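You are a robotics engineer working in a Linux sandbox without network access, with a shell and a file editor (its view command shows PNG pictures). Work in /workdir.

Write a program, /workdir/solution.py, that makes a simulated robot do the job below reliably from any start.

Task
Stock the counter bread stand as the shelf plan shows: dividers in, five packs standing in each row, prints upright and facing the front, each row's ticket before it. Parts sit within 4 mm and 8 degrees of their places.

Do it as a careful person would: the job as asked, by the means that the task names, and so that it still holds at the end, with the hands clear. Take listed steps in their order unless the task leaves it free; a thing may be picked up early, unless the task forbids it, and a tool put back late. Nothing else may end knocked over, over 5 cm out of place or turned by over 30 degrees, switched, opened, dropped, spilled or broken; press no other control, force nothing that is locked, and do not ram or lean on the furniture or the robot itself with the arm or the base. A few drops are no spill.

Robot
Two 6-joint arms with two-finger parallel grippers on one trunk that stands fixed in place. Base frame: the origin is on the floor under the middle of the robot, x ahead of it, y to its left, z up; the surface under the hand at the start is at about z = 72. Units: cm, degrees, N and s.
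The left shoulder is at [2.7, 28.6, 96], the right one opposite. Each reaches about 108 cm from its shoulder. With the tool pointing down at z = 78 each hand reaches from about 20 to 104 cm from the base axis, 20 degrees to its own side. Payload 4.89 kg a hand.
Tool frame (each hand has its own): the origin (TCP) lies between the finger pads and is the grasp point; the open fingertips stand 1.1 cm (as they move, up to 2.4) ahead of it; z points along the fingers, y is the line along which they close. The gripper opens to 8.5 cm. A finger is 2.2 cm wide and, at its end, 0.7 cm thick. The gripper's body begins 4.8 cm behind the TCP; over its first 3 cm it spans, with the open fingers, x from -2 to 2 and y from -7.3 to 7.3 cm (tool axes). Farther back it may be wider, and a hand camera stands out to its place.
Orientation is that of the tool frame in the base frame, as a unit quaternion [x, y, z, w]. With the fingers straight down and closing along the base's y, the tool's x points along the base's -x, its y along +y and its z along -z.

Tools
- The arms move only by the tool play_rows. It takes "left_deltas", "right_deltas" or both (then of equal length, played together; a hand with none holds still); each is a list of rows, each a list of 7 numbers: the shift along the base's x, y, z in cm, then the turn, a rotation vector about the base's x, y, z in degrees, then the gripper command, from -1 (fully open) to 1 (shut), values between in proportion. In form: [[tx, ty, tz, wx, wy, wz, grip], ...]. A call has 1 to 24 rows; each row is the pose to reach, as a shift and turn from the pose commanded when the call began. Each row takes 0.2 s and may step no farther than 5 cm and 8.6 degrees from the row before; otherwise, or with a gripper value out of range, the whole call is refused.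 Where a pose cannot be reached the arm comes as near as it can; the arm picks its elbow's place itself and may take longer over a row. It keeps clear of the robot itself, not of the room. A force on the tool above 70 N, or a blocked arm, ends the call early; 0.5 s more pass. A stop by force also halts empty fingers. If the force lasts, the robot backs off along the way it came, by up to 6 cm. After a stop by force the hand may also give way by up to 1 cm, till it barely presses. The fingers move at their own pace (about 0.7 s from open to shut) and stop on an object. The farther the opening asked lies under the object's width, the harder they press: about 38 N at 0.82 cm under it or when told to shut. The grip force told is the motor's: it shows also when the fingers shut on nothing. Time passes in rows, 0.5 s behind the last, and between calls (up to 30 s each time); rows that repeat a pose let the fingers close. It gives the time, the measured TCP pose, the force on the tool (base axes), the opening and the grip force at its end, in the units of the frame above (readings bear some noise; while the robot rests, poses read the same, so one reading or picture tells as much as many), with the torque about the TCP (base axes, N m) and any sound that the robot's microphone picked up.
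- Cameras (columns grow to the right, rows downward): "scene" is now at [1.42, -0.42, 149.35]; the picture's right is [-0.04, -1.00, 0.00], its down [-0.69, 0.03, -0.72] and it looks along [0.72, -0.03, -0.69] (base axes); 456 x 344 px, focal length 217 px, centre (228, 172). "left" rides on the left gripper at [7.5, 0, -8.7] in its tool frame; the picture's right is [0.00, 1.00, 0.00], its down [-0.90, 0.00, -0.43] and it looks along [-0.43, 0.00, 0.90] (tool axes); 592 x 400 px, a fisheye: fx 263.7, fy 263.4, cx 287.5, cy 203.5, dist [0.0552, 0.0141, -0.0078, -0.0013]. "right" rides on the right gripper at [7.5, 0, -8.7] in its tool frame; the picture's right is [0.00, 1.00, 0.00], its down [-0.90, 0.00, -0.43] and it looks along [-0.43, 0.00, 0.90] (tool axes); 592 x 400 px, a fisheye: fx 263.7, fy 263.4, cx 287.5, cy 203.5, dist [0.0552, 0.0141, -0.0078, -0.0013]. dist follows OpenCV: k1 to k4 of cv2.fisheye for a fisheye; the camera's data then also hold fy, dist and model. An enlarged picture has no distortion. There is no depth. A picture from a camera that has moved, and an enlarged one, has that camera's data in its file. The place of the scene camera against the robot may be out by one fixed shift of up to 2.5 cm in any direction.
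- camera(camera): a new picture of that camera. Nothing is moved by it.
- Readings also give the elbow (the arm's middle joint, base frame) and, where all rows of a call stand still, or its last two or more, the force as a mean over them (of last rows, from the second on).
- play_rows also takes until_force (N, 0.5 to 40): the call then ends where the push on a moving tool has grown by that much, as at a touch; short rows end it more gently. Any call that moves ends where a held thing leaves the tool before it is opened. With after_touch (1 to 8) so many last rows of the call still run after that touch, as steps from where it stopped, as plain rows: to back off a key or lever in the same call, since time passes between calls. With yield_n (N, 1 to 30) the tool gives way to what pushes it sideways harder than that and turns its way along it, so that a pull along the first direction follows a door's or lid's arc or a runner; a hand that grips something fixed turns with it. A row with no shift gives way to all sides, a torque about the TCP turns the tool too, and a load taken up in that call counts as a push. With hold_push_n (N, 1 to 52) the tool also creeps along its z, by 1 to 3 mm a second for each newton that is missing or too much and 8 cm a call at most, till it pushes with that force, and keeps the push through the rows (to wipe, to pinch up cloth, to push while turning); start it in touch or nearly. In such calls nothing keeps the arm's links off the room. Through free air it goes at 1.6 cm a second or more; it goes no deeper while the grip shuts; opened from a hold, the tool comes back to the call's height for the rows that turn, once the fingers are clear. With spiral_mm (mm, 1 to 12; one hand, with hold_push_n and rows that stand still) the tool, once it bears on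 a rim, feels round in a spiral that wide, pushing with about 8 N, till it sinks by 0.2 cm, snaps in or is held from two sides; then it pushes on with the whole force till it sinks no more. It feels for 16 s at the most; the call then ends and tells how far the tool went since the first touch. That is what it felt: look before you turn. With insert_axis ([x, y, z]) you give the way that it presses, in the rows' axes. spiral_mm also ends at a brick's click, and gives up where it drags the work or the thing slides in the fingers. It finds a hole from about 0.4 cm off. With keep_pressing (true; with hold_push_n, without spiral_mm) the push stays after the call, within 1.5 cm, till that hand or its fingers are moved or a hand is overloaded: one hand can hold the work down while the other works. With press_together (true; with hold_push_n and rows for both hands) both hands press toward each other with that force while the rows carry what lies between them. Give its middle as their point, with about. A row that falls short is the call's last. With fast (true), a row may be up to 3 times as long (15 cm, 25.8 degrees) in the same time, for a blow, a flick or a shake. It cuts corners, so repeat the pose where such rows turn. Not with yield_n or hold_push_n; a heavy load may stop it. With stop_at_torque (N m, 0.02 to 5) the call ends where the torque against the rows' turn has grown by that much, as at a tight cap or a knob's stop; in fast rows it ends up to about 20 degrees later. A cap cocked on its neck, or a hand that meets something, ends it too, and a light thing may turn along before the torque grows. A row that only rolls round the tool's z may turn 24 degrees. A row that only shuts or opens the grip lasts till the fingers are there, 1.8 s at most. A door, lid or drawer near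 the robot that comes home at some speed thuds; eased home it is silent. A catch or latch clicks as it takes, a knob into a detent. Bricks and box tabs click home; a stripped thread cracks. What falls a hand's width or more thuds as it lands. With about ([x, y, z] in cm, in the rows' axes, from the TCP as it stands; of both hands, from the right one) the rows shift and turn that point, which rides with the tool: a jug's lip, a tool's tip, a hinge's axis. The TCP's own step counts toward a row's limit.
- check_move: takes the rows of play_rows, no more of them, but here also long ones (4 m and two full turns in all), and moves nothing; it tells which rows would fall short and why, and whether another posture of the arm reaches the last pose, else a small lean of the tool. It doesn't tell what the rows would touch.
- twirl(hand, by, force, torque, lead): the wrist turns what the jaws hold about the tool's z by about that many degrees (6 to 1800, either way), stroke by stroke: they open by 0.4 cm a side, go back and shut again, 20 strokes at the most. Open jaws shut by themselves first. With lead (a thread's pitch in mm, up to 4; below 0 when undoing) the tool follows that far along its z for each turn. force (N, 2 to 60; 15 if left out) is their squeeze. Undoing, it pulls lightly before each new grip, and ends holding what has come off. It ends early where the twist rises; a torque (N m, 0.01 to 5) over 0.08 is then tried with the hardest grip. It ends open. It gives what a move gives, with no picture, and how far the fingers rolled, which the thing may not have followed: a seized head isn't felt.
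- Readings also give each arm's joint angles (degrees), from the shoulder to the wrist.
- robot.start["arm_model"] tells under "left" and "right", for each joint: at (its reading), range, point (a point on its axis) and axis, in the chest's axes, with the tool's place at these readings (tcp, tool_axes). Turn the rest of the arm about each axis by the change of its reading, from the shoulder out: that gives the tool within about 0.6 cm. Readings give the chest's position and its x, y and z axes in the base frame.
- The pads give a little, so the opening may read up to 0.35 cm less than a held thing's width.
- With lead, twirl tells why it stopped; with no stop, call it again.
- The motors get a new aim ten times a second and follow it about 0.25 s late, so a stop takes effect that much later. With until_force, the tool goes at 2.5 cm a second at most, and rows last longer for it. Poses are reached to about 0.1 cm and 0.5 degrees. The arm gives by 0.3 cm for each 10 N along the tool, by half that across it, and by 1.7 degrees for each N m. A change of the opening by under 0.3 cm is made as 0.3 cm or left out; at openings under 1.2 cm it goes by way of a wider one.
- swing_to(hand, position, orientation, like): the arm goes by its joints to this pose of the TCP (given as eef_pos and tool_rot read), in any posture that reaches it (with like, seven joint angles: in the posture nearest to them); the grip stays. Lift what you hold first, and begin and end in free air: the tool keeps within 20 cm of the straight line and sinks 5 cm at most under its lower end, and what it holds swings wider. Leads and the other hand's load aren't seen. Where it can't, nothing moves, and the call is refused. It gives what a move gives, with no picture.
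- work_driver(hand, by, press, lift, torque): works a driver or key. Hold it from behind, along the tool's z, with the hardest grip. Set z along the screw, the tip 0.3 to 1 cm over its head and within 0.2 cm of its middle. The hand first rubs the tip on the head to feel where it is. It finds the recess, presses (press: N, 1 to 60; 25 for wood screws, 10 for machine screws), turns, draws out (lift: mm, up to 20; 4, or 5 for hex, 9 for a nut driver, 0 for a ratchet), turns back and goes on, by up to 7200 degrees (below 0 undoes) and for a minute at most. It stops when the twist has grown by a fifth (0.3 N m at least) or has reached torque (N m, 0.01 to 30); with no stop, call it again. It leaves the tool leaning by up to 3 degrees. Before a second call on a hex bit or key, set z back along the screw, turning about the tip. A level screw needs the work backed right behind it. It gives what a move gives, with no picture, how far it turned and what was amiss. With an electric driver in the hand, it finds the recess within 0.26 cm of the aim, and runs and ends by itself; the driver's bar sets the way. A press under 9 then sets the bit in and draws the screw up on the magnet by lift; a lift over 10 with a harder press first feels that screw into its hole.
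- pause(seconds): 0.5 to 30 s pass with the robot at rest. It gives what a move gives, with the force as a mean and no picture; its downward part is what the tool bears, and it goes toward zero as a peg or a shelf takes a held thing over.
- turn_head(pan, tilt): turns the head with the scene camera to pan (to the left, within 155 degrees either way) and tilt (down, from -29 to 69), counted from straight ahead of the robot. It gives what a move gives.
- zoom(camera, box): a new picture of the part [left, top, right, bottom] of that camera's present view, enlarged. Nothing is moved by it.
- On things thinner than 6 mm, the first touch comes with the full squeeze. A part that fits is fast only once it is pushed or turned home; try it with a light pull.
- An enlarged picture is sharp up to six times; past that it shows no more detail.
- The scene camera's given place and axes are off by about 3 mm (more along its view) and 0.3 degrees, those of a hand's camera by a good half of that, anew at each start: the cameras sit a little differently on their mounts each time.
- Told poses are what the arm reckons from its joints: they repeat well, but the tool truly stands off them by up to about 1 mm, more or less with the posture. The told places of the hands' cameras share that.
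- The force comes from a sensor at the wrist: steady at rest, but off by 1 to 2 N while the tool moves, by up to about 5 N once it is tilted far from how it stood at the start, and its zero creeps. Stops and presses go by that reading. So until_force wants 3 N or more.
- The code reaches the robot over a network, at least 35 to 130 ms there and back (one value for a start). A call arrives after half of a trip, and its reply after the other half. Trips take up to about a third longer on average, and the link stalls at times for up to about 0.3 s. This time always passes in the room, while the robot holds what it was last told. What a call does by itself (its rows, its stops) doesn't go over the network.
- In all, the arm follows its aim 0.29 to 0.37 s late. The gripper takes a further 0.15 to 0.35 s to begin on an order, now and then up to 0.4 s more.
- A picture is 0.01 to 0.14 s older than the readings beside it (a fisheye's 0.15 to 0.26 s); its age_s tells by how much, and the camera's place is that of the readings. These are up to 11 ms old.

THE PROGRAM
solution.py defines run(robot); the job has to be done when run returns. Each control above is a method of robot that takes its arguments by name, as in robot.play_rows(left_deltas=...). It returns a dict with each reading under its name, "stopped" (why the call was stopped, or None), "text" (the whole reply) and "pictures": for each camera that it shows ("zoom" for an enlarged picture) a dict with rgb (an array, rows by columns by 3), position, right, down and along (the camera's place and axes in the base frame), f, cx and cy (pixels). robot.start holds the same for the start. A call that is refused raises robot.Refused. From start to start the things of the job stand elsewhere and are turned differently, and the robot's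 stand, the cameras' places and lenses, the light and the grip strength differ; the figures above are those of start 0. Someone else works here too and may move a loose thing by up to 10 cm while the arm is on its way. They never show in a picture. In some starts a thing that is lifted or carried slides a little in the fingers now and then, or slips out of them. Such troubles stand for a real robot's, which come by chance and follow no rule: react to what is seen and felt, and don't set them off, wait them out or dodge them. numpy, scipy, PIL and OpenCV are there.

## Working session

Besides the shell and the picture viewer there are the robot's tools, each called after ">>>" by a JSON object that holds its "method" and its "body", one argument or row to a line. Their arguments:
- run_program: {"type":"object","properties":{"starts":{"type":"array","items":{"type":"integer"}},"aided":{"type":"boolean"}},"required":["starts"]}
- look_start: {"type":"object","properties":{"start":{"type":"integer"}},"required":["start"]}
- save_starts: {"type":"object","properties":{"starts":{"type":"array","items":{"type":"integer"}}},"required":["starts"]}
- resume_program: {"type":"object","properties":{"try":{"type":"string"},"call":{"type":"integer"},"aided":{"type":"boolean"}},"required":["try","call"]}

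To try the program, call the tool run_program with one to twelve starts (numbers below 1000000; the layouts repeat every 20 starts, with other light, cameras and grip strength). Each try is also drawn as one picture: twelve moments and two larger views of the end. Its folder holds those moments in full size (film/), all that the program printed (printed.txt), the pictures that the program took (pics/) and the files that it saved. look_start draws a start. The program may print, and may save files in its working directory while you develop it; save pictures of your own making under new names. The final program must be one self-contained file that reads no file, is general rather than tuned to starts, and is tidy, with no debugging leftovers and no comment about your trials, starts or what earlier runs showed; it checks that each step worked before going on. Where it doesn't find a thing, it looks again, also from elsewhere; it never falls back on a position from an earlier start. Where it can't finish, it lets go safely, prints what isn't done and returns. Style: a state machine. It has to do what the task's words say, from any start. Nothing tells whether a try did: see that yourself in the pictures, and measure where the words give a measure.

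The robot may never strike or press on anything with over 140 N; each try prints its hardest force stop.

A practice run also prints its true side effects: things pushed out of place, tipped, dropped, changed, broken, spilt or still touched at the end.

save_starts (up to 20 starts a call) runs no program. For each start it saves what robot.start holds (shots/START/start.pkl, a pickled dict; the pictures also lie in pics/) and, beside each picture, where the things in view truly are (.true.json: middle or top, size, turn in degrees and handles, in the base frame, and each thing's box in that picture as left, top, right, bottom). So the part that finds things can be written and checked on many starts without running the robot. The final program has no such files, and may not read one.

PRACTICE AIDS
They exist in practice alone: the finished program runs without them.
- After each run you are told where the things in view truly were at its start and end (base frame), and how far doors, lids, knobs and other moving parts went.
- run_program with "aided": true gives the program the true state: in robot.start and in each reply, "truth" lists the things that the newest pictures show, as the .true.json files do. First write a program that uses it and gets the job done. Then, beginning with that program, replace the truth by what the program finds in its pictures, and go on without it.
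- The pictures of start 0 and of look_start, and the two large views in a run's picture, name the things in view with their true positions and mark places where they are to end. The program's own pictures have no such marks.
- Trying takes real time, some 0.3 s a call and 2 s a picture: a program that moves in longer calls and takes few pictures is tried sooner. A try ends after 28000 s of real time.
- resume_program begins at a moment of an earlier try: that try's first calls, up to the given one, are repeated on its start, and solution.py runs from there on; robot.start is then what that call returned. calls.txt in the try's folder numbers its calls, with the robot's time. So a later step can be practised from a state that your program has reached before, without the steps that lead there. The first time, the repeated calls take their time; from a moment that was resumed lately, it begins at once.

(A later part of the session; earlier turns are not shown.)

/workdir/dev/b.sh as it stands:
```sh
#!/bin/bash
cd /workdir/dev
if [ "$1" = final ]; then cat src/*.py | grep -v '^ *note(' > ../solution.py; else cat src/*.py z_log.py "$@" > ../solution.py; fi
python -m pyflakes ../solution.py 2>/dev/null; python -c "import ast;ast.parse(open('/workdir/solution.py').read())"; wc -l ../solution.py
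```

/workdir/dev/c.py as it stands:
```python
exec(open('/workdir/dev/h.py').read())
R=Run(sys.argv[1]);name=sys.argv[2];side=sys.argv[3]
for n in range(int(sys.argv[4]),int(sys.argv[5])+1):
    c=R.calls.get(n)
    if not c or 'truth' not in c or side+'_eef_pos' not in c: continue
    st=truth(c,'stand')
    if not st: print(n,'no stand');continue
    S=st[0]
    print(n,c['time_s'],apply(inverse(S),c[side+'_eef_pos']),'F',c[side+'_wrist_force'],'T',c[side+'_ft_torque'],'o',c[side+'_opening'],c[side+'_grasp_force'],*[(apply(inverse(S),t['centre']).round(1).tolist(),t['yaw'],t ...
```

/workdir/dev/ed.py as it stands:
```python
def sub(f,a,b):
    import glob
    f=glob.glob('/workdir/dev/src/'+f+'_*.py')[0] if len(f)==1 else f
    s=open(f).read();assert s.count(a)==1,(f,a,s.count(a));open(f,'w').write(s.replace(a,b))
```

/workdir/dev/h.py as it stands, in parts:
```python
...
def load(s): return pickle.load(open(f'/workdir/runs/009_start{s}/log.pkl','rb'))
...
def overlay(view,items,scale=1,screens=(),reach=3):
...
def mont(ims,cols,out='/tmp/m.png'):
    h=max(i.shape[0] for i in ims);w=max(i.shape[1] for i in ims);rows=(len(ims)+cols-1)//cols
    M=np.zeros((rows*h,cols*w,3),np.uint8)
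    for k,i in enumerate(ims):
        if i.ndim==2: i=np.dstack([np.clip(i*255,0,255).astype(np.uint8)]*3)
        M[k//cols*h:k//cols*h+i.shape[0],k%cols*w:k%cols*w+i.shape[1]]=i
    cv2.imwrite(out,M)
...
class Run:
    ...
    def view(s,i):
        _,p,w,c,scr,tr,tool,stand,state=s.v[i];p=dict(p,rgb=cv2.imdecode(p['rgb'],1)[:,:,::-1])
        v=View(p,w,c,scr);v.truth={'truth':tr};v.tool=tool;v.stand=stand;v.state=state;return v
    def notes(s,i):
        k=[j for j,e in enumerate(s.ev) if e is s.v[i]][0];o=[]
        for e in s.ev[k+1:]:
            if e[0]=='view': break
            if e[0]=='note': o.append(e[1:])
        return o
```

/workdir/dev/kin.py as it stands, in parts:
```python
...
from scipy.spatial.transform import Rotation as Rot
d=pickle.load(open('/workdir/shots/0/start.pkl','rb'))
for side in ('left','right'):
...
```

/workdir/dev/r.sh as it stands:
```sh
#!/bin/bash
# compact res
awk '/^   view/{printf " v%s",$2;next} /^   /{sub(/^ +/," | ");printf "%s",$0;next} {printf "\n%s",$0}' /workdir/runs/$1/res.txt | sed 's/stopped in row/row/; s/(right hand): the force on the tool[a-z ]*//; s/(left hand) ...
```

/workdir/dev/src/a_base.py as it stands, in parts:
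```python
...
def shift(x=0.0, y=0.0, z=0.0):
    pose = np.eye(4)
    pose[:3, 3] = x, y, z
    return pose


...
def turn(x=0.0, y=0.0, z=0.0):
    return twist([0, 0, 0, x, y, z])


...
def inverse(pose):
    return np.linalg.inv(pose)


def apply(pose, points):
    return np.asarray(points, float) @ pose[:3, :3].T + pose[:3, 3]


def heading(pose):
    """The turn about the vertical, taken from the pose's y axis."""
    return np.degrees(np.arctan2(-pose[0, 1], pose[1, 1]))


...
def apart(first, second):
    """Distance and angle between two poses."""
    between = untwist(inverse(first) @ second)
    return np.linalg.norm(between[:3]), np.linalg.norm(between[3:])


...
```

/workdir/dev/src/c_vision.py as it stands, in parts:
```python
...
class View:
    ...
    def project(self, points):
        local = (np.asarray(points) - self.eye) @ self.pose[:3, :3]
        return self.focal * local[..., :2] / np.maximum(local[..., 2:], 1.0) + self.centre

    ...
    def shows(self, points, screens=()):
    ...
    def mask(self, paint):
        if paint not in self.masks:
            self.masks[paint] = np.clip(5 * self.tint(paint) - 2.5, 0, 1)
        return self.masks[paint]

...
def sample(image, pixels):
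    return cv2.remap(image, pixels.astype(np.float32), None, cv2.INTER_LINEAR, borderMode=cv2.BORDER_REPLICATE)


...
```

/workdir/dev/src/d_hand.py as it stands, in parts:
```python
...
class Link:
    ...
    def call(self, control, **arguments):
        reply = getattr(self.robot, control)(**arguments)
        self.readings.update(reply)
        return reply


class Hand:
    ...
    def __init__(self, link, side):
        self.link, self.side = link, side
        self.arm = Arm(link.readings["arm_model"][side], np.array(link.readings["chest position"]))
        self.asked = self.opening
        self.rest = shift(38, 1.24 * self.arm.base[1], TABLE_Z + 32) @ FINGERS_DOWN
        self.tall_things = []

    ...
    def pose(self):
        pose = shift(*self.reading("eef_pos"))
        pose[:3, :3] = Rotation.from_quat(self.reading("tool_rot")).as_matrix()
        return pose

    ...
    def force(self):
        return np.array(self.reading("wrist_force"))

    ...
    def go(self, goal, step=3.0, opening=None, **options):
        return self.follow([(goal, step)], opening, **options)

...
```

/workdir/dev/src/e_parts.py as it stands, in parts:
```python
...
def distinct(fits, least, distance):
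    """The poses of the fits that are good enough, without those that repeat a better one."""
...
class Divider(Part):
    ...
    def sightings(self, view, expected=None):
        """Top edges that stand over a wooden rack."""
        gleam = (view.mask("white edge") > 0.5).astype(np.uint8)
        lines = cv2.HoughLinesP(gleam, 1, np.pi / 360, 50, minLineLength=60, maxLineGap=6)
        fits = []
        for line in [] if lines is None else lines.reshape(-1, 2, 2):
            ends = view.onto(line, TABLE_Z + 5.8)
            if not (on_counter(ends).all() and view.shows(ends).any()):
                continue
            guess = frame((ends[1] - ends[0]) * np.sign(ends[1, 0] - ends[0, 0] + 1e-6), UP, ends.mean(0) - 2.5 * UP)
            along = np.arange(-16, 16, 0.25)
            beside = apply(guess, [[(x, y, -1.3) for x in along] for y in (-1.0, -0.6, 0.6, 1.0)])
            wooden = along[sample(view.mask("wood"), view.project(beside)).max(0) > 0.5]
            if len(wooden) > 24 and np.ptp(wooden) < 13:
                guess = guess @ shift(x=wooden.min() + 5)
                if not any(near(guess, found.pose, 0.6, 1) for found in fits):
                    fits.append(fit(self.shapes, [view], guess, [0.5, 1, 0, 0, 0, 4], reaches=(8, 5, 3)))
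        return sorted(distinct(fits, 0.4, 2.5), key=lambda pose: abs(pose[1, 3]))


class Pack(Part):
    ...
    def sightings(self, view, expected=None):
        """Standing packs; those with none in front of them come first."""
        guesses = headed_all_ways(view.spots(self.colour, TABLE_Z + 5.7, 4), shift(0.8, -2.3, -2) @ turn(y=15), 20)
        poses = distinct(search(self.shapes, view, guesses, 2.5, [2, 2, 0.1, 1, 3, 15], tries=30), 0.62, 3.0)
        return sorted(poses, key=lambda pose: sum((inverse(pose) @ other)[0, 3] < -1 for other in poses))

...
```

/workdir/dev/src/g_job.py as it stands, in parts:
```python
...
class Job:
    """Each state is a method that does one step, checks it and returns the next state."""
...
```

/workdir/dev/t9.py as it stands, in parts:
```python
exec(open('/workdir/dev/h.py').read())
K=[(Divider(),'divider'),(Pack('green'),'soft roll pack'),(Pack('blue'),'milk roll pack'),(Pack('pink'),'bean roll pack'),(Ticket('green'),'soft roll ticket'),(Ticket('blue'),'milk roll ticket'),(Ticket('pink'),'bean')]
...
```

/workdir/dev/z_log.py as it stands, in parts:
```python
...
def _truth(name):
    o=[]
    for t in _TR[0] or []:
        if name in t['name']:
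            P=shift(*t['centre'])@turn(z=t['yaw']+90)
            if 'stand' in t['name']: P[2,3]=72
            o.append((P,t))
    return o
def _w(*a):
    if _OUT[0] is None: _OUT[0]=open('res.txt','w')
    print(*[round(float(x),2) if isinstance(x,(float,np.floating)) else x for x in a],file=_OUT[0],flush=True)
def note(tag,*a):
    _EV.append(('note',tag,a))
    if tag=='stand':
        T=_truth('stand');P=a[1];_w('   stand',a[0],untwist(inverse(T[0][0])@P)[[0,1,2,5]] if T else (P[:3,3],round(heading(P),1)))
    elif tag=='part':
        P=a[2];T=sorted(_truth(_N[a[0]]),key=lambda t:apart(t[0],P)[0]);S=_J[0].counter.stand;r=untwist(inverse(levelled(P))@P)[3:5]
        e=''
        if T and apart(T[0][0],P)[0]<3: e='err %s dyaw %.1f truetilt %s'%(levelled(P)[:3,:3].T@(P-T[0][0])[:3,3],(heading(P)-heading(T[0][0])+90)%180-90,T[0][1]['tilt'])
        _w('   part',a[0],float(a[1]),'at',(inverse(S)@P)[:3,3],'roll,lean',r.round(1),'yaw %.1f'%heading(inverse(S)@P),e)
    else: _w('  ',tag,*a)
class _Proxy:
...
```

View /tmp/m.png

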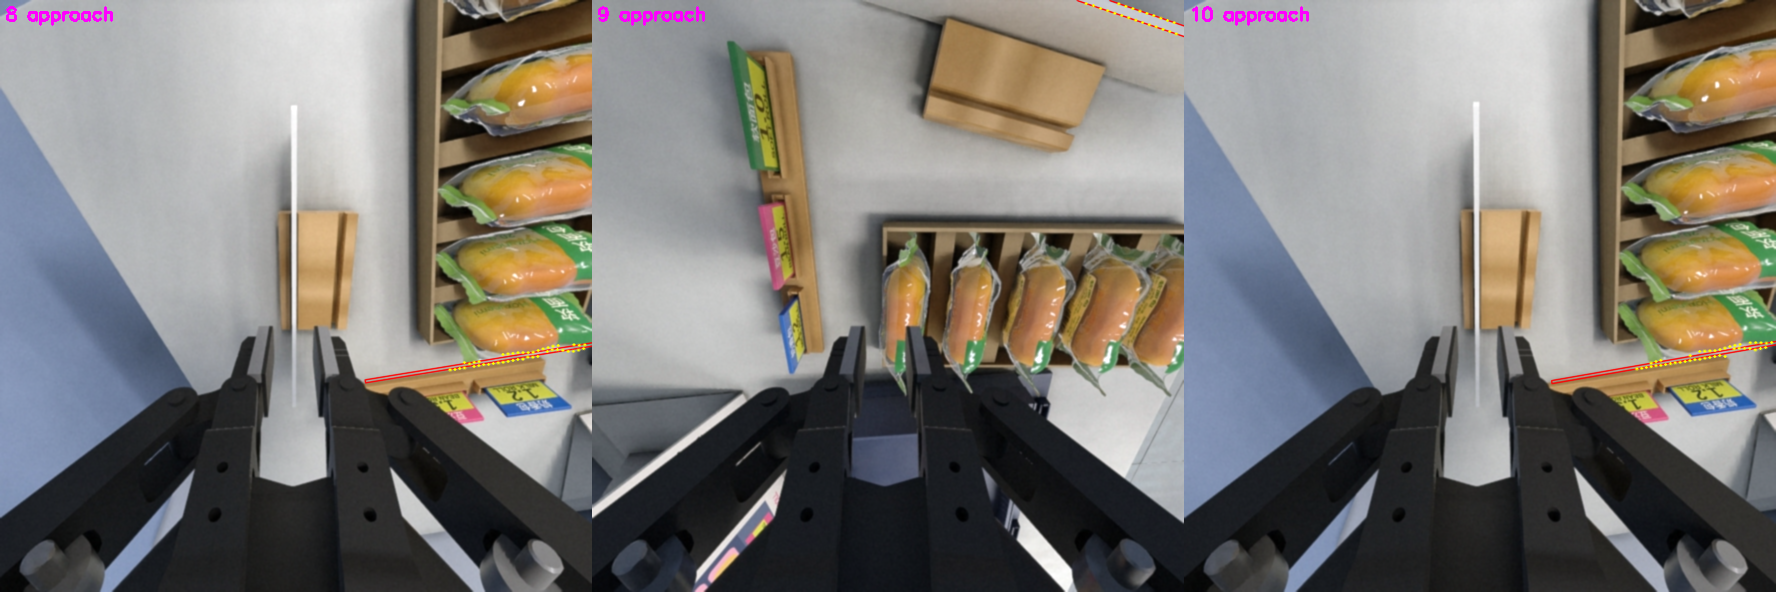

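```bash
cd /workdir/dev && python - <<'E'
from ed import sub
sub('e','''        return sorted(distinct(fits, 0.4, 2.5), key=lambda pose: abs(pose[1, 3]))
''','''        poses = distinct([found for found in fits if self.overhangs(view, found.pose)], 0.4, 2.5)
        return sorted(poses, key=lambda pose: abs(pose[1, 3]) if expected is None else apart(pose, expected)[0])

    def overhangs(self, view, pose):
        """Whether the top edge also stands out from the bare counter, as no gap between two things does."""
        lines = apply(pose, [[(x, y, 2.5) for x in np.arange(-10.5, 10.6, 0.25)] for y in (-0.6, 0, 0.6)])
        bare = sample(view.colour, view.project(lines)).min(axis=(0, 2)) > 0.5
        return np.sum(bare & (sample(view.mask("white edge"), view.project(lines))[1] > 0.5) & view.shows(lines[1])) > 10
''')
exec(open('/workdir/dev/h.py').read())
for r,I in (('012_start12',(4,5,8,9,10,12,14)),('012_start7',(4,5,8))):
  R=Run(r)
  for i in I:
    v=R.view(i);print(i,[(p[:2,3],round(heading(p))) for p in Divider().sightings(v)])
E
./b.sh; grep -n -i divider t9.py
```

```text
4 [(array([ 71.28, -41.45]), -18), (array([ 70.19, -44.84]), -18)]
5 [(array([ 71.31, -41.43]), -18), (array([ 70.23, -44.83]), -18)]
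8 [(array([ 70.22, -44.86]), -18)]
9 [(array([ 70.35, -44.82]), -18)]
10 [(array([ 70.23, -44.85]), -18)]
12 [(array([ 70.23, -44.87]), -18)]
14 [(array([ 70.23, -44.86]), -18)]
4 [(array([ 68.46, -53.43]), 20), (array([ 69.73, -56.78]), 20)]
5 [(array([ 68.4 , -53.44]), 20)]
8 [(array([ 69.62, -56.81]), 20)]
1269 ../solution.py
2:K=[(Divider(),'divider'),(Pack('green'),'soft roll pack'),(Pack('blue'),'milk roll pack'),(Pack('pink'),'bean roll pack'),(Ticket('green'),'soft roll ticket'),(Ticket('blue'),'milk roll ticket'),(Ticket('pink'),'bean')]
6:    return [t@turn(z=90) if n=='divider' else t for t in truth(p,n)]
```

>>> {"method": "run_program", "body": {
  "starts": [7,12,1,8],
  "aided": true
}}

```text
start 7: the program ran to its end; ended at 306 s after 144 calls; force stops 0; side effects: row soft roll is still touched; picture: runs/013_start7/film.png
truly, at the start (base frame, cm): counter bread stand middle [70.8, -8.8, 76.0], turned -93.0 degrees; row divider middle [68.4, -53.5, 75.3], turned -70.0 degrees; row divider middle [69.6, -56.9, 75.3], turned -70.0 degrees; fresh soft roll pack middle [59.9, -40.7, 75.7], turned -88.0 degrees; fresh soft roll pack middle [65.1, -40.4, 75.7], turned -87.0 degrees; fresh soft roll pack middle [70.3, -40.1, 75.7], turned -87.0 degrees; fresh soft roll pack middle [75.5, -39.9, 75.7], turned -88.0 degrees; fresh soft roll pack middle [80.6, -39.6, 75.7], turned -88.0 degrees; soft roll ticket middle [88.4, -49.8, 75.0], turned -86.0 degrees; fresh milk roll pack middle [64.6, 37.5, 75.7], turned -98.0 degrees; fresh milk roll pack middle [69.7, 36.8, 75.7], turned -98.0 degrees; fresh milk roll pack middle [74.9, 36.1, 75.7], turned -98.0 degrees; fresh milk roll pack middle [80.0, 35.4, 75.7], turned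 -98.0 degrees; fresh milk roll pack middle [85.1, 34.8, 75.7], turned -99.0 degrees; milk roll ticket middle [87.3, -34.6, 75.0], turned -86.0 degrees; fresh bean roll pack middle [62.9, 25.1, 75.7], turned -98.0 degrees
truly, at the end (base frame, cm): counter bread stand middle [70.8, -8.8, 76.0], turned -93.0 degrees; row divider middle [73.1, -2.6, 76.9], turned -93.0 degrees; row divider middle [72.3, -15.2, 76.9], turned -93.0 degrees; fresh soft roll pack middle [80.2, 3.1, 77.7], turned -94.0 degrees; fresh soft roll pack middle [76.6, 3.4, 77.7], turned -92.0 degrees; fresh soft roll pack middle [38.9, -52.1, 101.8], turned 4.0 degrees; fresh soft roll pack middle [75.3, -39.9, 75.7], turned -88.0 degrees; fresh soft roll pack middle [80.4, -39.6, 75.7], turned -88.0 degrees; soft roll ticket middle [88.4, -49.8, 75.0], turned -86.0 degrees; fresh milk roll pack middle [64.6, 37.5, 75.7], turned -98.0 degrees; fresh milk roll pack middle [69.7, 36.8, 75.7], turned -98.0 degrees; fresh milk roll pack middle [74.9, 36.1, 75.7], turned -98.0 degrees; fresh milk roll pack middle [80.0, 35.4, 75.7], turned -98.0 degrees; fresh milk roll pack middle [85.1, 34.8, 75.7], turned -99.0 degrees; milk roll ticket middle [87.3, -34.6, 75.0], turned -86.0 degrees; fresh bean roll pack middle [62.9, 25.1, 75.7], turned -98.0 degrees
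Stopped: the green pack does not go in. Not done: green pack, green pack, green pack, pink pack, pink pack, pink pack, pink pack, pink pack, blue pack, blue pack, blue pack, blue pack, blue pack, green ticket, blue ticket, pink ticket

start 12: the program ran to its end; ended at 331 s after 161 calls; force stops 0; side effects: row soft roll is still touched; picture: runs/013_start12/film.png
truly, at the start (base frame, cm): counter bread stand middle [76.5, 1.0, 76.0], turned -90.0 degrees; row divider middle [71.3, -41.3, 75.3], turned -108.0 degrees; row divider middle [70.2, -44.8, 75.3], turned -108.0 degrees; fresh soft roll pack middle [58.0, -26.3, 75.7], turned -96.0 degrees; fresh soft roll pack middle [63.2, -26.9, 75.7], turned -96.0 degrees; fresh soft roll pack middle [68.4, -27.4, 75.7], turned -96.0 degrees; fresh soft roll pack middle [73.5, -27.9, 75.7], turned -96.0 degrees; fresh soft roll pack middle [78.6, -28.4, 75.7], turned -97.0 degrees; soft roll ticket middle [86.6, -42.1, 75.0], turned -96.0 degrees; fresh milk roll pack middle [65.0, 42.2, 75.7], turned -72.0 degrees; fresh milk roll pack middle [69.9, 43.8, 75.7], turned -72.0 degrees; fresh milk roll pack middle [74.9, 45.4, 75.7], turned -72.0 degrees; fresh milk roll pack middle [79.8, 47.1, 75.7], turned -72.0 degrees; fresh milk roll pack middle [84.6, 48.7, 75.7], turned -72.0 degrees; milk roll ticket middle [88.2, -27.0, 75.0], turned -96.0 degrees; fresh bean roll pack middle [68.9, 30.3, 75.7], turned -72.0 degrees
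truly, at the end (base frame, cm): counter bread stand middle [76.5, 1.0, 76.0], turned -90.0 degrees; row divider middle [78.2, 7.3, 76.9], turned -90.0 degrees; row divider middle [78.4, -5.3, 76.9], turned -90.0 degrees; fresh soft roll pack middle [85.1, 13.5, 77.7], turned -89.0 degrees; fresh soft roll pack middle [81.5, 13.5, 77.7], turned -89.0 degrees; fresh soft roll pack middle [77.9, 13.5, 77.7], turned -89.0 degrees; fresh soft roll pack middle [38.7, -52.1, 101.1], turned 4.0 degrees; fresh soft roll pack middle [78.1, -28.4, 75.7], turned -97.0 degrees; soft roll ticket middle [86.6, -42.1, 75.0], turned -96.0 degrees; fresh milk roll pack middle [65.0, 42.2, 75.7], turned -72.0 degrees; fresh milk roll pack middle [69.9, 43.8, 75.7], turned -72.0 degrees; fresh milk roll pack middle [74.9, 45.4, 75.7], turned -72.0 degrees; fresh milk roll pack middle [79.8, 47.1, 75.7], turned -72.0 degrees; fresh milk roll pack middle [84.6, 48.7, 75.7], turned -72.0 degrees; milk roll ticket middle [88.2, -27.0, 75.0], turned -96.0 degrees; fresh bean roll pack middle [68.9, 30.3, 75.7], turned -72.0 degrees
Stopped: the green pack does not go in. Not done: green pack, green pack, pink pack, pink pack, pink pack, pink pack, pink pack, blue pack, blue pack, blue pack, blue pack, blue pack, green ticket, blue ticket, pink ticket

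start 1: the program ran to its end; ended at 283 s after 130 calls; force stops 0; side effects: row soft roll is still touched; picture: runs/013_start1/film.png
truly, at the start (base frame, cm): counter bread stand middle [83.8, -2.8, 76.0], turned -90.0 degrees; row divider middle [74.5, -49.7, 75.3], turned -102.0 degrees; row divider middle [73.7, -53.2, 75.3], turned -102.0 degrees; fresh soft roll pack middle [62.1, -34.8, 75.7], turned -94.0 degrees; fresh soft roll pack middle [67.3, -35.1, 75.7], turned -94.0 degrees; fresh soft roll pack middle [72.5, -35.4, 75.7], turned -94.0 degrees; fresh soft roll pack middle [77.7, -35.7, 75.7], turned -94.0 degrees; fresh soft roll pack middle [82.8, -36.0, 75.7], turned -94.0 degrees; soft roll ticket middle [96.5, -42.3, 75.0], turned -108.0 degrees; fresh milk roll pack middle [65.0, 38.3, 75.7], turned -76.0 degrees; fresh milk roll pack middle [70.0, 39.6, 75.7], turned -76.0 degrees; fresh milk roll pack middle [75.0, 40.8, 75.7], turned -76.0 degrees; fresh milk roll pack middle [80.1, 42.1, 75.7], turned -76.0 degrees; fresh milk roll pack middle [85.0, 43.4, 75.7], turned -77.0 degrees; milk roll ticket middle [101.2, -27.8, 75.0], turned -108.0 degrees; fresh bean roll pack middle [68.0, 26.2, 75.7], turned -76.0 degrees
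truly, at the end (base frame, cm): counter bread stand middle [83.8, -2.8, 76.0], turned -90.0 degrees; row divider middle [85.7, 3.4, 76.9], turned -90.0 degrees; row divider middle [85.7, -9.1, 76.9], turned -90.0 degrees; fresh soft roll pack middle [92.4, 9.6, 77.7], turned -89.0 degrees; fresh soft roll pack middle [37.8, -52.2, 101.7], turned 2.0 degrees; fresh soft roll pack middle [72.3, -35.4, 75.7], turned -94.0 degrees; fresh soft roll pack middle [77.5, -35.7, 75.7], turned -94.0 degrees; fresh soft roll pack middle [82.5, -36.0, 75.7], turned -94.0 degrees; soft roll ticket middle [96.5, -42.3, 75.0], turned -108.0 degrees; fresh milk roll pack middle [65.0, 38.3, 75.7], turned -76.0 degrees; fresh milk roll pack middle [70.0, 39.6, 75.7], turned -76.0 degrees; fresh milk roll pack middle [75.0, 40.8, 75.7], turned -76.0 degrees; fresh milk roll pack middle [80.1, 42.1, 75.7], turned -76.0 degrees; fresh milk roll pack middle [85.0, 43.4, 75.7], turned -77.0 degrees; milk roll ticket middle [101.2, -27.8, 75.0], turned -108.0 degrees; fresh bean roll pack middle [68.0, 26.2, 75.7], turned -76.0 degrees
Stopped: the green pack does not go in. Not done: green pack, green pack, green pack, green pack, pink pack, pink pack, pink pack, pink pack, pink pack, blue pack, blue pack, blue pack, blue pack, blue pack, green ticket, blue ticket, pink ticket

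start 8: the program ran to its end; ended at 371 s after 180 calls; force stops 0; side effects: row soft roll is still touched; picture: runs/013_start8/film.png
truly, at the start (base frame, cm): counter bread stand middle [71.2, 1.5, 76.0], turned -87.0 degrees; row divider middle [72.1, -42.3, 75.3], turned -95.0 degrees; row divider middle [71.8, -45.8, 75.3], turned -95.0 degrees; fresh soft roll pack middle [59.4, -28.4, 75.7], turned -98.0 degrees; fresh soft roll pack middle [64.5, -29.0, 75.7], turned -97.0 degrees; fresh soft roll pack middle [69.7, -29.7, 75.7], turned -97.0 degrees; fresh soft roll pack middle [74.8, -30.3, 75.7], turned -98.0 degrees; fresh soft roll pack middle [79.9, -30.9, 75.7], turned -98.0 degrees; soft roll ticket middle [90.6, -35.7, 75.0], turned -89.0 degrees; fresh milk roll pack middle [62.7, 42.6, 75.7], turned -72.0 degrees; fresh milk roll pack middle [67.6, 44.2, 75.7], turned -72.0 degrees; fresh milk roll pack middle [72.5, 45.8, 75.7], turned -72.0 degrees; fresh milk roll pack middle [77.5, 47.5, 75.7], turned -72.0 degrees; fresh milk roll pack middle [82.3, 49.1, 75.7], turned -72.0 degrees; milk roll ticket middle [90.2, -20.5, 75.0], turned -89.0 degrees; fresh bean roll pack middle [66.6, 30.7, 75.7], turned -72.0 degrees
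truly, at the end (base frame, cm): counter bread stand middle [71.2, 1.5, 76.0], turned -87.0 degrees; row divider middle [72.7, 7.9, 76.9], turned -87.0 degrees; row divider middle [73.4, -4.8, 76.9], turned -87.0 degrees; fresh soft roll pack middle [79.2, 14.4, 77.7], turned -87.0 degrees; fresh soft roll pack middle [75.5, 14.2, 77.7], turned -86.0 degrees; fresh soft roll pack middle [71.9, 14.1, 77.7], turned -85.0 degrees; fresh soft roll pack middle [68.3, 13.8, 77.7], turned -86.0 degrees; fresh soft roll pack middle [38.5, -52.1, 101.4], turned 2.0 degrees; soft roll ticket middle [90.6, -35.7, 75.0], turned -89.0 degrees; fresh milk roll pack middle [62.7, 42.6, 75.7], turned -72.0 degrees; fresh milk roll pack middle [67.6, 44.2, 75.7], turned -72.0 degrees; fresh milk roll pack middle [72.5, 45.8, 75.7], turned -72.0 degrees; fresh milk roll pack middle [77.5, 47.5, 75.7], turned -72.0 degrees; fresh milk roll pack middle [82.3, 49.1, 75.7], turned -72.0 degrees; milk roll ticket middle [90.2, -20.5, 75.0], turned -89.0 degrees; fresh bean roll pack middle [66.6, 30.7, 75.7], turned -72.0 degrees
Stopped: the green pack does not go in. Not done: green pack, pink pack, pink pack, pink pack, pink pack, pink pack, blue pack, blue pack, blue pack, blue pack, blue pack, green ticket, blue ticket, pink ticket
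```

```bash
cd /workdir/dev && for s in 7 12 1 8; do echo == $s; ./r.sh 013_start$s | grep -E '^(align|insert|verify) green' | awk '{print} /in \[[-0-9. ]+ [1-3]\.[0-9 ]*\]/{exit}' | sed 's/green pack //g; s/ t [0-9.]* / /; s/STOP call [0-9]* row [0-9]* ([^)]*)/STOP/; s/roll,lean/rl/' | tail -11; done
```

```text
== 7
align 2 call 69 v14 | stand 0.88 [-0.07 -0.08 -0.05 -0.34] | part 0.79 at [ 7.97 -1.08 14.35] rl [0.6 2.8] yaw 0.5 err [0.11 0.09 0.05] dyaw -0.9 truetilt 86
insert 2 call 70 | STOP | in [ 0.01 -0.08 0.04] [ 0. -0.4 0.5]
verify 2 call 74 v15 | part 0.74 at [ 7.7 12.46 5.7 ] rl [ 0.1 -0.5] yaw 0.7 err [0.04 0.02 0. ] dyaw -0.6 truetilt 91
verify 2 call 79 v16 | part 0.84 at [ 8.69 12.48 5.7 ] rl [ 0.2 17.1] yaw 0.6 err [-0.07 -0.02 -0. ] dyaw 0.3 truetilt 73
align 3 call 87 v18 | stand 0.9 [ 0.02 -0.06 -0.02 -0.45] | part 0.77 at [ 4.19 -1.29 14.41] rl [-0.3 2.1] yaw 0.7 err [ 0.01 -0. -0.09] dyaw -1.8 truetilt 87
insert 3 call 88 | in [ 0. -0.03 -0.05] [-0.8 -0.9 2.8]
verify 3 call 93 v19 | part 0.74 at [ 4.04 12.61 5.7 ] rl [ 0. -0.6] yaw 1.0 err [-0. 0.08 -0. ] dyaw -0.5 truetilt 91
verify 3 call 98 v20 | part 0.89 at [ 5. 12.6 5.7] rl [ 0.1 17.2] yaw 0.6 err [-0.04 0.01 -0. ] dyaw -0.8 truetilt 73
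align 4 call 106 v22 | stand 0.83 [ 0.03 -0.08 -0.01 -0.4 ] | part 0.79 at [ 0.53 -0.89 14.08] rl [ 0.7 -0.3] yaw 0.0 err [0.09 0.31 0.28] dyaw -2.4 truetilt 89
insert 4 call 107 | STOP | in [0.01 0.07 3.04] [-0.7 -0.6 0.2]
== 12
verify 2 call 78 v16 | part 0.84 at [ 8.68 12.6 5.7 ] rl [ 0.2 19. ] yaw 0.4 err [-0.02 0.07 -0. ] dyaw 0.3 truetilt 71
align 3 call 86 v18 | stand 0.87 [-0.07 -0.03 -0.05 -0.08] | part 0.79 at [ 4.16 -1.09 14.37] rl [-0.1 1.8] yaw -0.1 err [ 0.08 0.08 -0.03] dyaw -1.2 truetilt 87
insert 3 call 87 | in [-0. 0.02 -0.1 ] [ 0.1 -0.4 2.1]
verify 3 call 91 v19 | part 0.77 at [ 3.96 12.55 5.7 ] rl [ 0.1 -1. ] yaw 1.0 err [0.01 0.02 0. ] dyaw -0.1 truetilt 91
verify 3 call 96 v20 | part 0.86 at [ 5.03 12.6 5.7 ] rl [ 0.2 18.6] yaw 0.9 err [-0.02 0.07 -0. ] dyaw -0.1 truetilt 71
align 4 call 105 v22 | stand 0.86 [-0.08 -0.08 -0.03 -0.24] | part 0.8 at [ 0.54 -1.1 14.44] rl [0.5 1.1] yaw 1.1 err [0.16 0.11 0.04] dyaw -1.1 truetilt 87
insert 4 call 106 | STOP | in [-0.02 0.05 0.06] [-0.1 0.2 1.1]
verify 4 call 110 v23 | part 0.78 at [ 0.18 12.55 5.7 ] rl [ 0. -0.9] yaw 1.0 err [ 0.05 -0.03 0. ] dyaw -0.3 truetilt 91
verify 4 call 115 v24 | part 0.89 at [ 1.33 12.6 5.7 ] rl [ 0.2 20.6] yaw 1.1 err [-0.09 0.01 -0. ] dyaw -0.1 truetilt 69
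align 5 call 123 v26 | stand 0.82 [-0.05 -0.14 -0.04 -0.2 ] | part 0.81 at [-3.22 -1.08 14.42] rl [0.9 1.9] yaw 0.7 err [0.12 0.19 0.02] dyaw -1.5 truetilt 86
insert 5 call 124 | STOP | in [ 0.03 -0. 2.85] [-0.4 0.6 0.5]
== 1
align 2 call 72 v15 | stand 0.68 [ 0.03 -0.13 -0. 0.2 ] | part 0.56 at [ 8.01 12.6 14.44] rl [-0.9 3.6] yaw -0.4 err [0.09 0.11 0.04] dyaw -3.2 truetilt 84
insert 2 call 73 | STOP | in [0.04 0.01 0.03] [ 0.4 -0.4 2.2]
verify 2 call 77 v16 | part 0.75 at [ 7.69 12.47 5.7 ] rl [ 0. -1.5] yaw 1.6 err [ 0.07 -0.04 0. ] dyaw -1.2 truetilt 91
verify 2 call 82 v17 | part 0.89 at [ 8.61 12.64 5.7 ] rl [ 0.1 19.1] yaw -0.3 err [-0.01 0.14 0. ] dyaw -1.1 truetilt 71
align 3 call 91 v19 | stand 0.86 [-0.03 -0.1 -0.01 -0.04] | part 0.85 at [ 4.22 5.2 14.37] rl [-3. 6.3] yaw 0.2 err [ 0.09 -0.3 -0.13] dyaw -1.8 truetilt 83
insert 3 call 92 | STOP | in [0.01 0.01 1.61] [0.7 0.4 1.9]
== 8
verify 3 call 98 v19 | part 0.86 at [ 5.05 12.57 5.7 ] rl [ 0.1 19.7] yaw 0.7 err [-0.02 0.02 -0. ] dyaw -0.2 truetilt 70
align 4 call 106 v21 | stand 0.85 [-0.05 -0.13 -0.03 0.22] | part 0.79 at [ 0.49 -1.21 14.31] rl [ 0.4 -2.4] yaw 0.6 err [ 0.11 -0.02 -0.09] dyaw -2.2 truetilt 92
insert 4 call 107 | in [ 0.04 -0.01 -0.09] [-0.2 0.2 2.9]
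verify 4 call 111 v22 | part 0.78 at [ 0.4 12.59 5.7 ] rl [ 0. -1.4] yaw 1.2 err [ 0.05 -0.04 0. ] dyaw -0.6 truetilt 91
verify 4 call 116 v23 | part 0.88 at [ 1.38 12.65 5.7 ] rl [ 0.1 18.2] yaw 1.5 err [-0.08 -0.01 -0. ] dyaw -0.3 truetilt 72
align 5 call 124 v25 | stand 0.85 [-0.07 -0.14 -0.04 0.22] | part 0.75 at [-3.18 -1.17 14.41] rl [-0. 3.3] yaw 0.3 err [ 0.13 0.11 -0.09] dyaw -0.5 truetilt 86
insert 5 call 125 | STOP | in [ 0.02 0.02 -0.03] [-0.6 1.1 1.2]
verify 5 call 129 v26 | part 0.77 at [-3.47 12.56 5.7 ] rl [ 0. -0.8] yaw 0.1 err [-0.04 0. 0. ] dyaw -0.7 truetilt 91
verify 5 call 134 v27 | part 0.83 at [-2.25 12.58 5.7 ] rl [ 0.1 21.1] yaw 0.7 err [-0.12 0. -0. ] dyaw -0.1 truetilt 69
align 6 call 142 v29 | stand 0.83 [-0.09 -0.09 -0.05 0.23] | part 0.8 at [-6.89 -1.09 14.48] rl [1.5 4.3] yaw 0.9 err [0.12 0.33 0.08] dyaw -0.9 truetilt 84
insert 6 call 143 | STOP | in [0.03 0.1 2.9 ] [-0.7 -0.2 1.3]
```

```bash
cd /workdir/dev && export D=4.5; f(){ python c.py 013_start$1 'soft roll pack' $2 $3 $4 | cut -c1-200; }; f 7 right 101 109; f 12 right 118 126; f 8 right 137 145; f 1 right 86 94; ./r.sh 013_start8 | grep '^approach green'; python - <<'E'
exec(open('/workdir/dev/h.py').read())
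ims=[]
for r,i in (('013_start7',18),('013_start7',22),('013_start12',26),('013_start8',21),('013_start8',29),('013_start1',19)):
    R=Run(r);v=R.view(i);N=R.notes(i);P=N[1][1][2]
    ims.append(overlay(v,[(Pack('green').shapes[0],P)],2)[380:1000,440:740])
mont(ims,6)
E
```

```text
102 216.3 [  0.29 -31.34  10.86] F [-0.4, -0.6, 0.2] T [0.07, -0.06, -0.01] o 5.48 0.1 
103 219.5 [  0.28 -31.42   6.36] F [-0.2, -0.2, 0.5] T [0.02, -0.03, 0.02] o 5.48 0.0 ([0.9, -31.3, 3.7], -88.0, 75, [72.0, 79.4]) 
104 221.1 [  0.29 -31.42   6.38] F [-0.5, -0.6, 0.2] T [0.09, -0.06, 0.01] o 3.44 5.5 ([0.2, -31.4, 3.7], -86.0, 89, [72.4, 79.1]) 
105 222.9 [  0.29 -31.41   9.36] F [-0.2, -0.6, -0.4] T [0.07, -0.03, -0.02] o 3.44 4.9 ([0.2, -31.4, 6.7], -86.0, 89, [75.3, 82.0]) 
106 226.6 [ 0.53 -1.21 17.03] F [-0.5, -0.6, 0.0] T [0.07, -0.07, 0.01] o 3.32 2.9 ([0.5, -1.3, 13.8], -91.0, 89, [82.3, 89.2]) 
108 229.7 [ 0.58 12.27 15.88] F [-0.3, -0.2, 0.2] T [0.0, -0.04, 0.0] o 3.32 2.9 ([0.5, 12.1, 12.6], -91.0, 89, [81.2, 88.1]) 
109 233.2 [ 0.61 12.38 11.7 ] F [-0.7, -0.6, 0.2] T [0.07, -0.09, -0.01] o 3.36 4.0 ([0.5, 11.5, 8.4], -90.0, 88, [74.5, 86.3]) stopped in row 14 (r
119 248.6 [ -3.96 -28.84  10.87] F [-0.3, 0.7, 0.2] T [-0.09, -0.05, 0.01] o 5.53 0.1 
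120 251.6 [ -4.06 -28.75   6.34] F [-0.7, 0.7, 0.1] T [-0.1, -0.1, 0.02] o 5.53 0.0 ([-3.3, -28.9, 3.7], -97.0, 74, [72.0, 79.4]) 
121 253.1 [ -4.05 -28.75   6.37] F [-0.6, 0.5, 0.9] T [-0.08, -0.13, 0.01] o 3.44 5.6 ([-4.1, -28.8, 3.7], -95.0, 87, [72.3, 79.1]) 
122 254.9 [ -4.09 -28.74   9.36] F [-0.5, 0.6, -0.8] T [-0.09, -0.07, 0.01] o 3.44 5.9 ([-4.2, -28.8, 6.7], -95.0, 87, [75.3, 82.1]) 
123 258.4 [-3.27 -1.3  17.02] F [-0.3, 0.7, -0.1] T [-0.09, -0.05, 0.01] o 3.44 5.3 ([-3.4, -1.4, 14.4], -88.0, 86, [83.0, 89.8]) 
125 261.4 [-3.31 12.47 15.55] F [-0.7, 0.2, 0.4] T [-0.03, -0.1, 0.01] o 3.44 5.6 ([-3.4, 12.4, 12.9], -89.0, 88, [81.5, 88.4]) 
126 264.8 [-3.26 12.42 11.15] F [-0.4, 0.6, 0.5] T [-0.11, -0.04, 0.0] o 3.44 4.8 ([-3.3, 11.9, 8.1], -90.0, 88, [74.3, 85.9]) stopped in row 14 (r
138 287.4 [  5.97 -32.6   10.85] F [-1.3, -0.3, 0.7] T [0.06, -0.18, 0.01] o 5.53 0.0 
139 290.2 [  5.99 -32.6    6.36] F [-0.5, -0.6, 0.4] T [0.1, -0.09, 0.01] o 5.53 0.1 ([6.7, -32.8, 3.7], -98.0, 73, [72.0, 79.4]) 
140 291.7 [  6.   -32.6    6.39] F [-0.2, -0.4, 1.5] T [0.08, -0.1, 0.0] o 3.44 5.5 ([5.9, -32.7, 3.7], -96.0, 84, [72.2, 79.2]) 
141 293.6 [  5.95 -32.55   9.34] F [-0.1, 0.2, 0.3] T [0.0, -0.01, -0.01] o 3.44 5.5 ([5.8, -32.6, 6.7], -96.0, 84, [75.2, 82.2]) 
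142 297.2 [-6.96 -1.38 17.05] F [-0.9, -0.3, 0.3] T [0.07, -0.13, 0.01] o 3.44 5.6 ([-7.1, -1.5, 14.4], -85.0, 84, [82.9, 89.9]) 
144 300.4 [-7.21 12.27 15.46] F [-0.5, -0.2, 0.9] T [0.04, -0.08, 0.01] o 3.44 5.8 ([-7.1, 12.1, 12.8], -86.0, 88, [81.2, 88.4]) 
145 303.6 [-7.19 12.47 11.17] F [-0.7, -0.2, 1.3] T [0.08, -0.09, 0.02] o 3.44 5.4 ([-7.1, 11.9, 8.1], -87.0, 89, [74.4, 85.9]) stopped in row 13 (r
87 188.6 [-17.33 -33.58  10.86] F [0.6, 0.7, 1.4] T [-0.19, 0.08, 0.03] o 5.51 0.0 
88 191.6 [-17.26 -33.52   6.39] F [0.5, 0.4, 0.8] T [-0.13, 0.05, 0.03] o 5.51 0.1 ([-16.7, -32.3, 3.7], -94.0, 75, [72.0, 79.4]) 
89 193.2 [-17.26 -33.52   6.42] F [0.4, 0.4, 1.0] T [-0.12, 0.08, 0.03] o 3.46 8.5 ([-17.3, -32.2, 3.7], -92.0, 83, [72.2, 79.3]) 
90 195.2 [-17.28 -33.52   9.32] F [0.8, 0.4, 0.2] T [-0.09, 0.1, 0.02] o 3.46 8.4 ([-17.3, -32.2, 6.7], -92.0, 83, [75.1, 82.2]) 
91 199.4 [ 4.17  4.09 17.14] F [0.2, 0.0, 0.8] T [-0.09, 0.01, 0.0] o 3.46 8.3 ([4.1, 5.4, 14.5], -88.0, 83, [82.9, 90.0]) 
93 202.1 [ 3.92 11.3  15.57] F [0.6, 0.4, 1.1] T [-0.15, 0.07, 0.02] o 3.46 8.5 ([4.1, 12.7, 13.0], -88.0, 89, [81.4, 88.6]) 
94 206.2 [ 3.86 11.35 10.01] F [0.7, 0.4, 1.9] T [-0.13, 0.07, 0.04] o 3.46 8.3 ([4.0, 12.8, 7.8], -85.0, 91, [74.3, 85.3]) stopped in row 17 (r
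approach green pack 2 call 60 t 113.4 | leg left [ 0. 0. -90.] [ 8.7 12.6 5.7] v12 | part green pack 1.0 at [-13.61 -29.04 3.7 ] roll,lean [ 0.1 15. ] yaw -11.1 err [-0.07 0.02 -0. ] dyaw 0.2 truetilt 75
approach green pack 3 call 80 t 158.6 | leg right [ 0. 0. -90.] [ 5. 12.6 5.7] v16 | part green pack 1.0 at [ -8.41 -29.92 3.69] roll,lean [ 0.2 15.6] yaw -11.2 err [-0.08 0.02 -0.01] dyaw -0.1 truetilt 75
approach green pack 4 call 99 t 202.8 | leg right [ 0. 0. -90.] [ 1.3 12.6 5.7] v20 | part green pack 1.0 at [ -3.46 -30.85 3.7 ] roll,lean [ 0.2 15.9] yaw -11.5 err [-0.01 -0.01 -0. ] dyaw -0.3 truetilt 74
approach green pack 5 call 117 t 242.0 | leg right [ 0. 0. -90.] [-2.4 12.6 5.7] v24 | part green pack 1.0 at [ 1.65 -31.78 3.7 ] roll,lean [ 0. 16.3] yaw -10.7 err [-0.02 0.03 -0. ] dyaw 0.6 truetilt 74
approach green pack 6 call 135 t 281.2 | leg right [ 0. 0. -90.] [-6.1 12.6 5.7] v28 | part green pack 1.0 at [ 6.56 -32.63 3.7 ] roll,lean [ 0.1 16.6] yaw -11.5 err [-0.09 0.04 0. ] dyaw -0.3 truetilt 73
```

View /tmp/m.png

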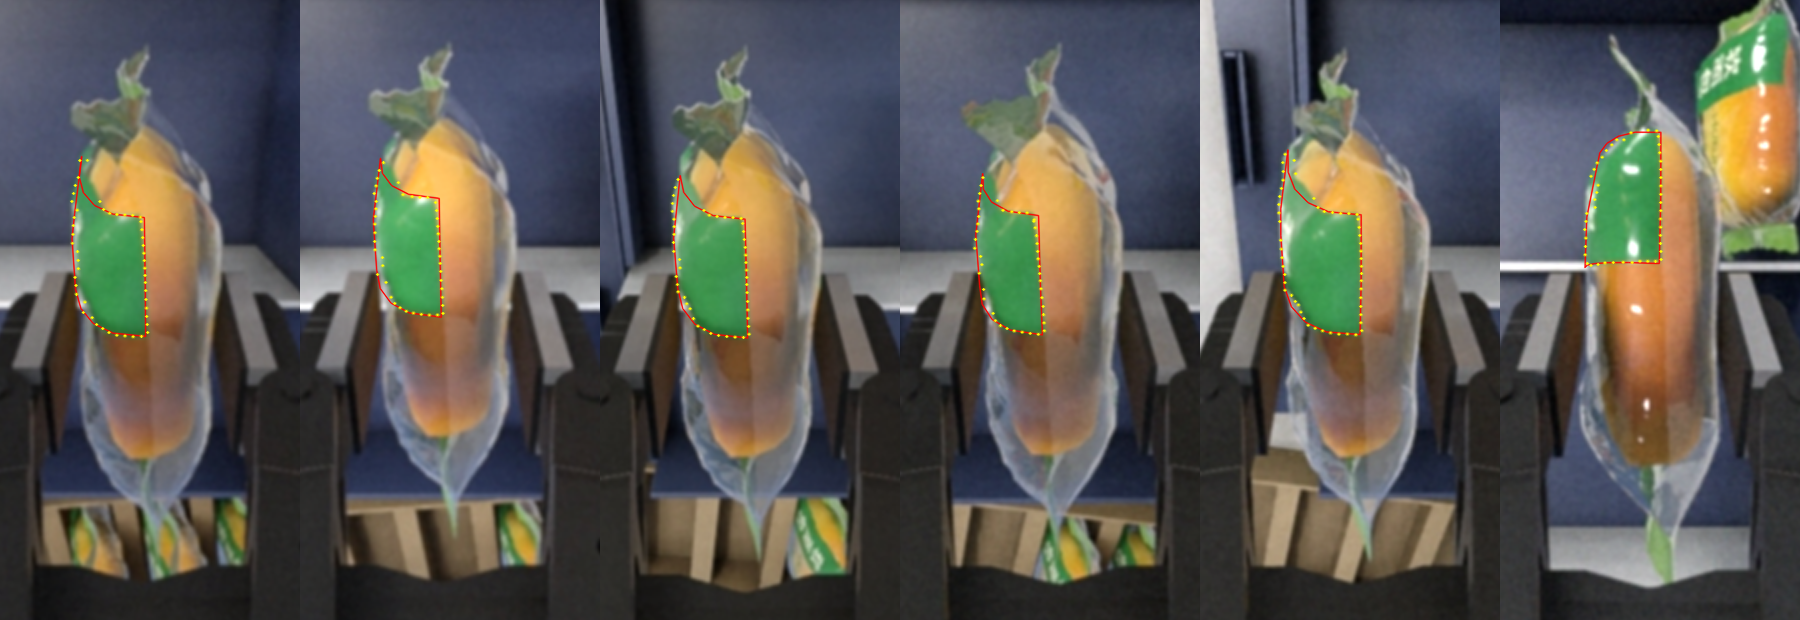

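```bash
cd /workdir/dev && cat > x_base.py <<'E'

def xinit(robot):
    p=_Proxy(robot);p.start=dict(pickle.load(open('/workdir/shots/0/start.pkl','rb')),**robot.start) if 0 else dict(robot.start,arm_model=ARM)
    p.start.setdefault('chest position',[0,0,96.])
    job=_J[0]=Job(p);job.state='';job.link.call('pause',seconds=0.5);return job
E
python - <<'E'
import pickle
a=pickle.load(open('/workdir/shots/0/start.pkl','rb'))['arm_model']
open('x_base.py','a').write('ARM='+repr(a)+'\n')
E
cat > x1.py <<'E'
def run(robot):
    job=xinit(robot);h=job.hands[1];h.asked=3.25;S=_truth('stand')[0][0]
    def pk():
        P,t=min(_truth('soft roll pack'),key=lambda t:apart(t[0],h.pose)[0]);return (inverse(S)@P)[:3,3],heading(inverse(S)@P),round(t['foot_top_z'][1]-t['foot_top_z'][0],1)
    G=Pack.grips[0].pose
    at=lambda y,z,yaw:S@shift(0,y,z+3.3)@turn(z=yaw-2)@turn(y=-3)@G
    h.go(at(0.08,9,20));h.go(at(0.08,5.3,20),.5);_w(pk())
    for yaw in (25,15,0,-15,-25):
        h.go(at(0.08,5.3,yaw),.5)
        for sg in (1,-1):
            h0=pk()[2];o=[]
            for y in np.arange(0.1,1.3,0.08):
                h.go(at(0.08+sg*y,5.3,yaw),.5);q=pk();o.append('%.2f:%.1f/%d'%((inverse(S)@h.pose)[1,3],q[2],q[1]))
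                if abs(q[2]-h0)>0.15 or abs(h.force[1])>4: break
            _w(yaw,sg,h0,*o[-3:],pk(),h.force)
            h.go(at(0.08,5.3,yaw),.5)
E
./b.sh x_base.py x1.py
```

```text
1291 ../solution.py
```

>>> {"method": "resume_program", "body": {
  "try": "013_start12",
  "call": 123,
  "aided": true
}}

```text
start 12: the program ran to its end; ended at 356 s after 75 calls; force stops 0; side effects: row soft roll is still touched; picture: runs/014_start12/film.png
truly, at the start (base frame, cm): counter bread stand middle [76.5, 1.0, 76.0], turned -90.0 degrees; row divider middle [71.3, -41.3, 75.3], turned -108.0 degrees; row divider middle [70.2, -44.8, 75.3], turned -108.0 degrees; fresh soft roll pack middle [58.0, -26.3, 75.7], turned -96.0 degrees; fresh soft roll pack middle [63.2, -26.9, 75.7], turned -96.0 degrees; fresh soft roll pack middle [68.4, -27.4, 75.7], turned -96.0 degrees; fresh soft roll pack middle [73.5, -27.9, 75.7], turned -96.0 degrees; fresh soft roll pack middle [78.6, -28.4, 75.7], turned -97.0 degrees; soft roll ticket middle [86.6, -42.1, 75.0], turned -96.0 degrees; fresh milk roll pack middle [65.0, 42.2, 75.7], turned -72.0 degrees; fresh milk roll pack middle [69.9, 43.8, 75.7], turned -72.0 degrees; fresh milk roll pack middle [74.9, 45.4, 75.7], turned -72.0 degrees; fresh milk roll pack middle [79.8, 47.1, 75.7], turned -72.0 degrees; fresh milk roll pack middle [84.6, 48.7, 75.7], turned -72.0 degrees; milk roll ticket middle [88.2, -27.0, 75.0], turned -96.0 degrees; fresh bean roll pack middle [68.9, 30.3, 75.7], turned -72.0 degrees
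truly, at the end (base frame, cm): counter bread stand middle [76.5, 1.0, 76.0], turned -90.0 degrees; row divider middle [78.2, 7.3, 76.9], turned -90.0 degrees; row divider middle [78.4, -5.3, 76.9], turned -90.0 degrees; fresh soft roll pack middle [85.1, 13.5, 77.7], turned -89.0 degrees; fresh soft roll pack middle [81.5, 13.5, 77.7], turned -89.0 degrees; fresh soft roll pack middle [77.9, 13.5, 77.7], turned -89.0 degrees; fresh soft roll pack middle [76.4, 0.9, 80.6], turned -117.0 degrees; fresh soft roll pack middle [78.1, -28.4, 75.7], turned -97.0 degrees; soft roll ticket middle [86.6, -42.1, 75.0], turned -96.0 degrees; fresh milk roll pack middle [65.0, 42.2, 75.7], turned -72.0 degrees; fresh milk roll pack middle [69.9, 43.8, 75.7], turned -72.0 degrees; fresh milk roll pack middle [74.9, 45.4, 75.7], turned -72.0 degrees; fresh milk roll pack middle [79.8, 47.1, 75.7], turned -72.0 degrees; fresh milk roll pack middle [84.6, 48.7, 75.7], turned -72.0 degrees; milk roll ticket middle [88.2, -27.0, 75.0], turned -96.0 degrees; fresh bean roll pack middle [68.9, 30.3, 75.7], turned -72.0 degrees
```

```bash
cd /workdir/runs && cat 014*/res.txt
```

```text
(array([-0.1,  0. ,  8.6]), np.float64(20.0), 6.7)
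25 1 6.7 0.63:6.6/25 0.63:6.6/25 0.81:6.9/25 (array([0. , 0.8, 8.6]), np.float64(25.999999999999996), 6.9) [-0.4 -0.2 -0.5]
25 -1 6.7 -0.05:6.7/25 -0.17:6.7/25 -0.24:6.9/25 (array([-0.1, -0.3,  8.5]), np.float64(25.000000000000004), 6.9) [-0.5  0.7 -0.3]
15 1 6.9 0.14:6.7/16 (array([0. , 0.1, 8.5]), np.float64(16.0), 6.7) [-0.7  0.2 -0.4]
15 -1 6.7 0.02:6.9/14 (array([-0.1,  0. ,  8.5]), np.float64(14.999999999999998), 6.9) [-1.2  0.9 -0.6]
0 1 6.9 0.19:6.8/0 0.27:6.7/0 (array([-0.1,  0.2,  8.6]), np.float64(-0.0), 6.7) [-0.6  0.7 -0.2]
0 -1 6.8 -0.22:6.8/1 -0.38:6.8/1 -0.42:7.0/1 (array([-0.1, -0.5,  8.6]), np.float64(1.0), 7.0) [-0.4  1.5  0.2]
-15 1 7.0 0.55:7.0/-14 0.55:7.0/-14 0.70:6.7/-14 (array([-0.1,  0.6,  8.6]), np.float64(-14.999999999999998), 6.7) [-1.  -2.4  0.1]
-15 -1 6.7 -0.25:6.7/-14 -0.25:6.7/-14 -0.40:6.9/-14 (array([-0.2, -0.4,  8.6]), np.float64(-14.999999999999998), 6.9) [-0.3  1.3  0. ]
-25 1 6.8 1.06:6.7/-25 1.23:6.9/-26 1.23:7.0/-26 (array([-0.1,  1.1,  8.6]), np.float64(-26.999999999999993), 7.0) [-1.1 -2.2  0.8]
-25 -1 6.9 -0.32:7.0/-26 -0.39:7.0/-26 -0.54:6.7/-26 (array([-0.2, -0.7,  8.6]), np.float64(-26.999999999999993), 6.7) [-0.7  1.6 -0.3]
```

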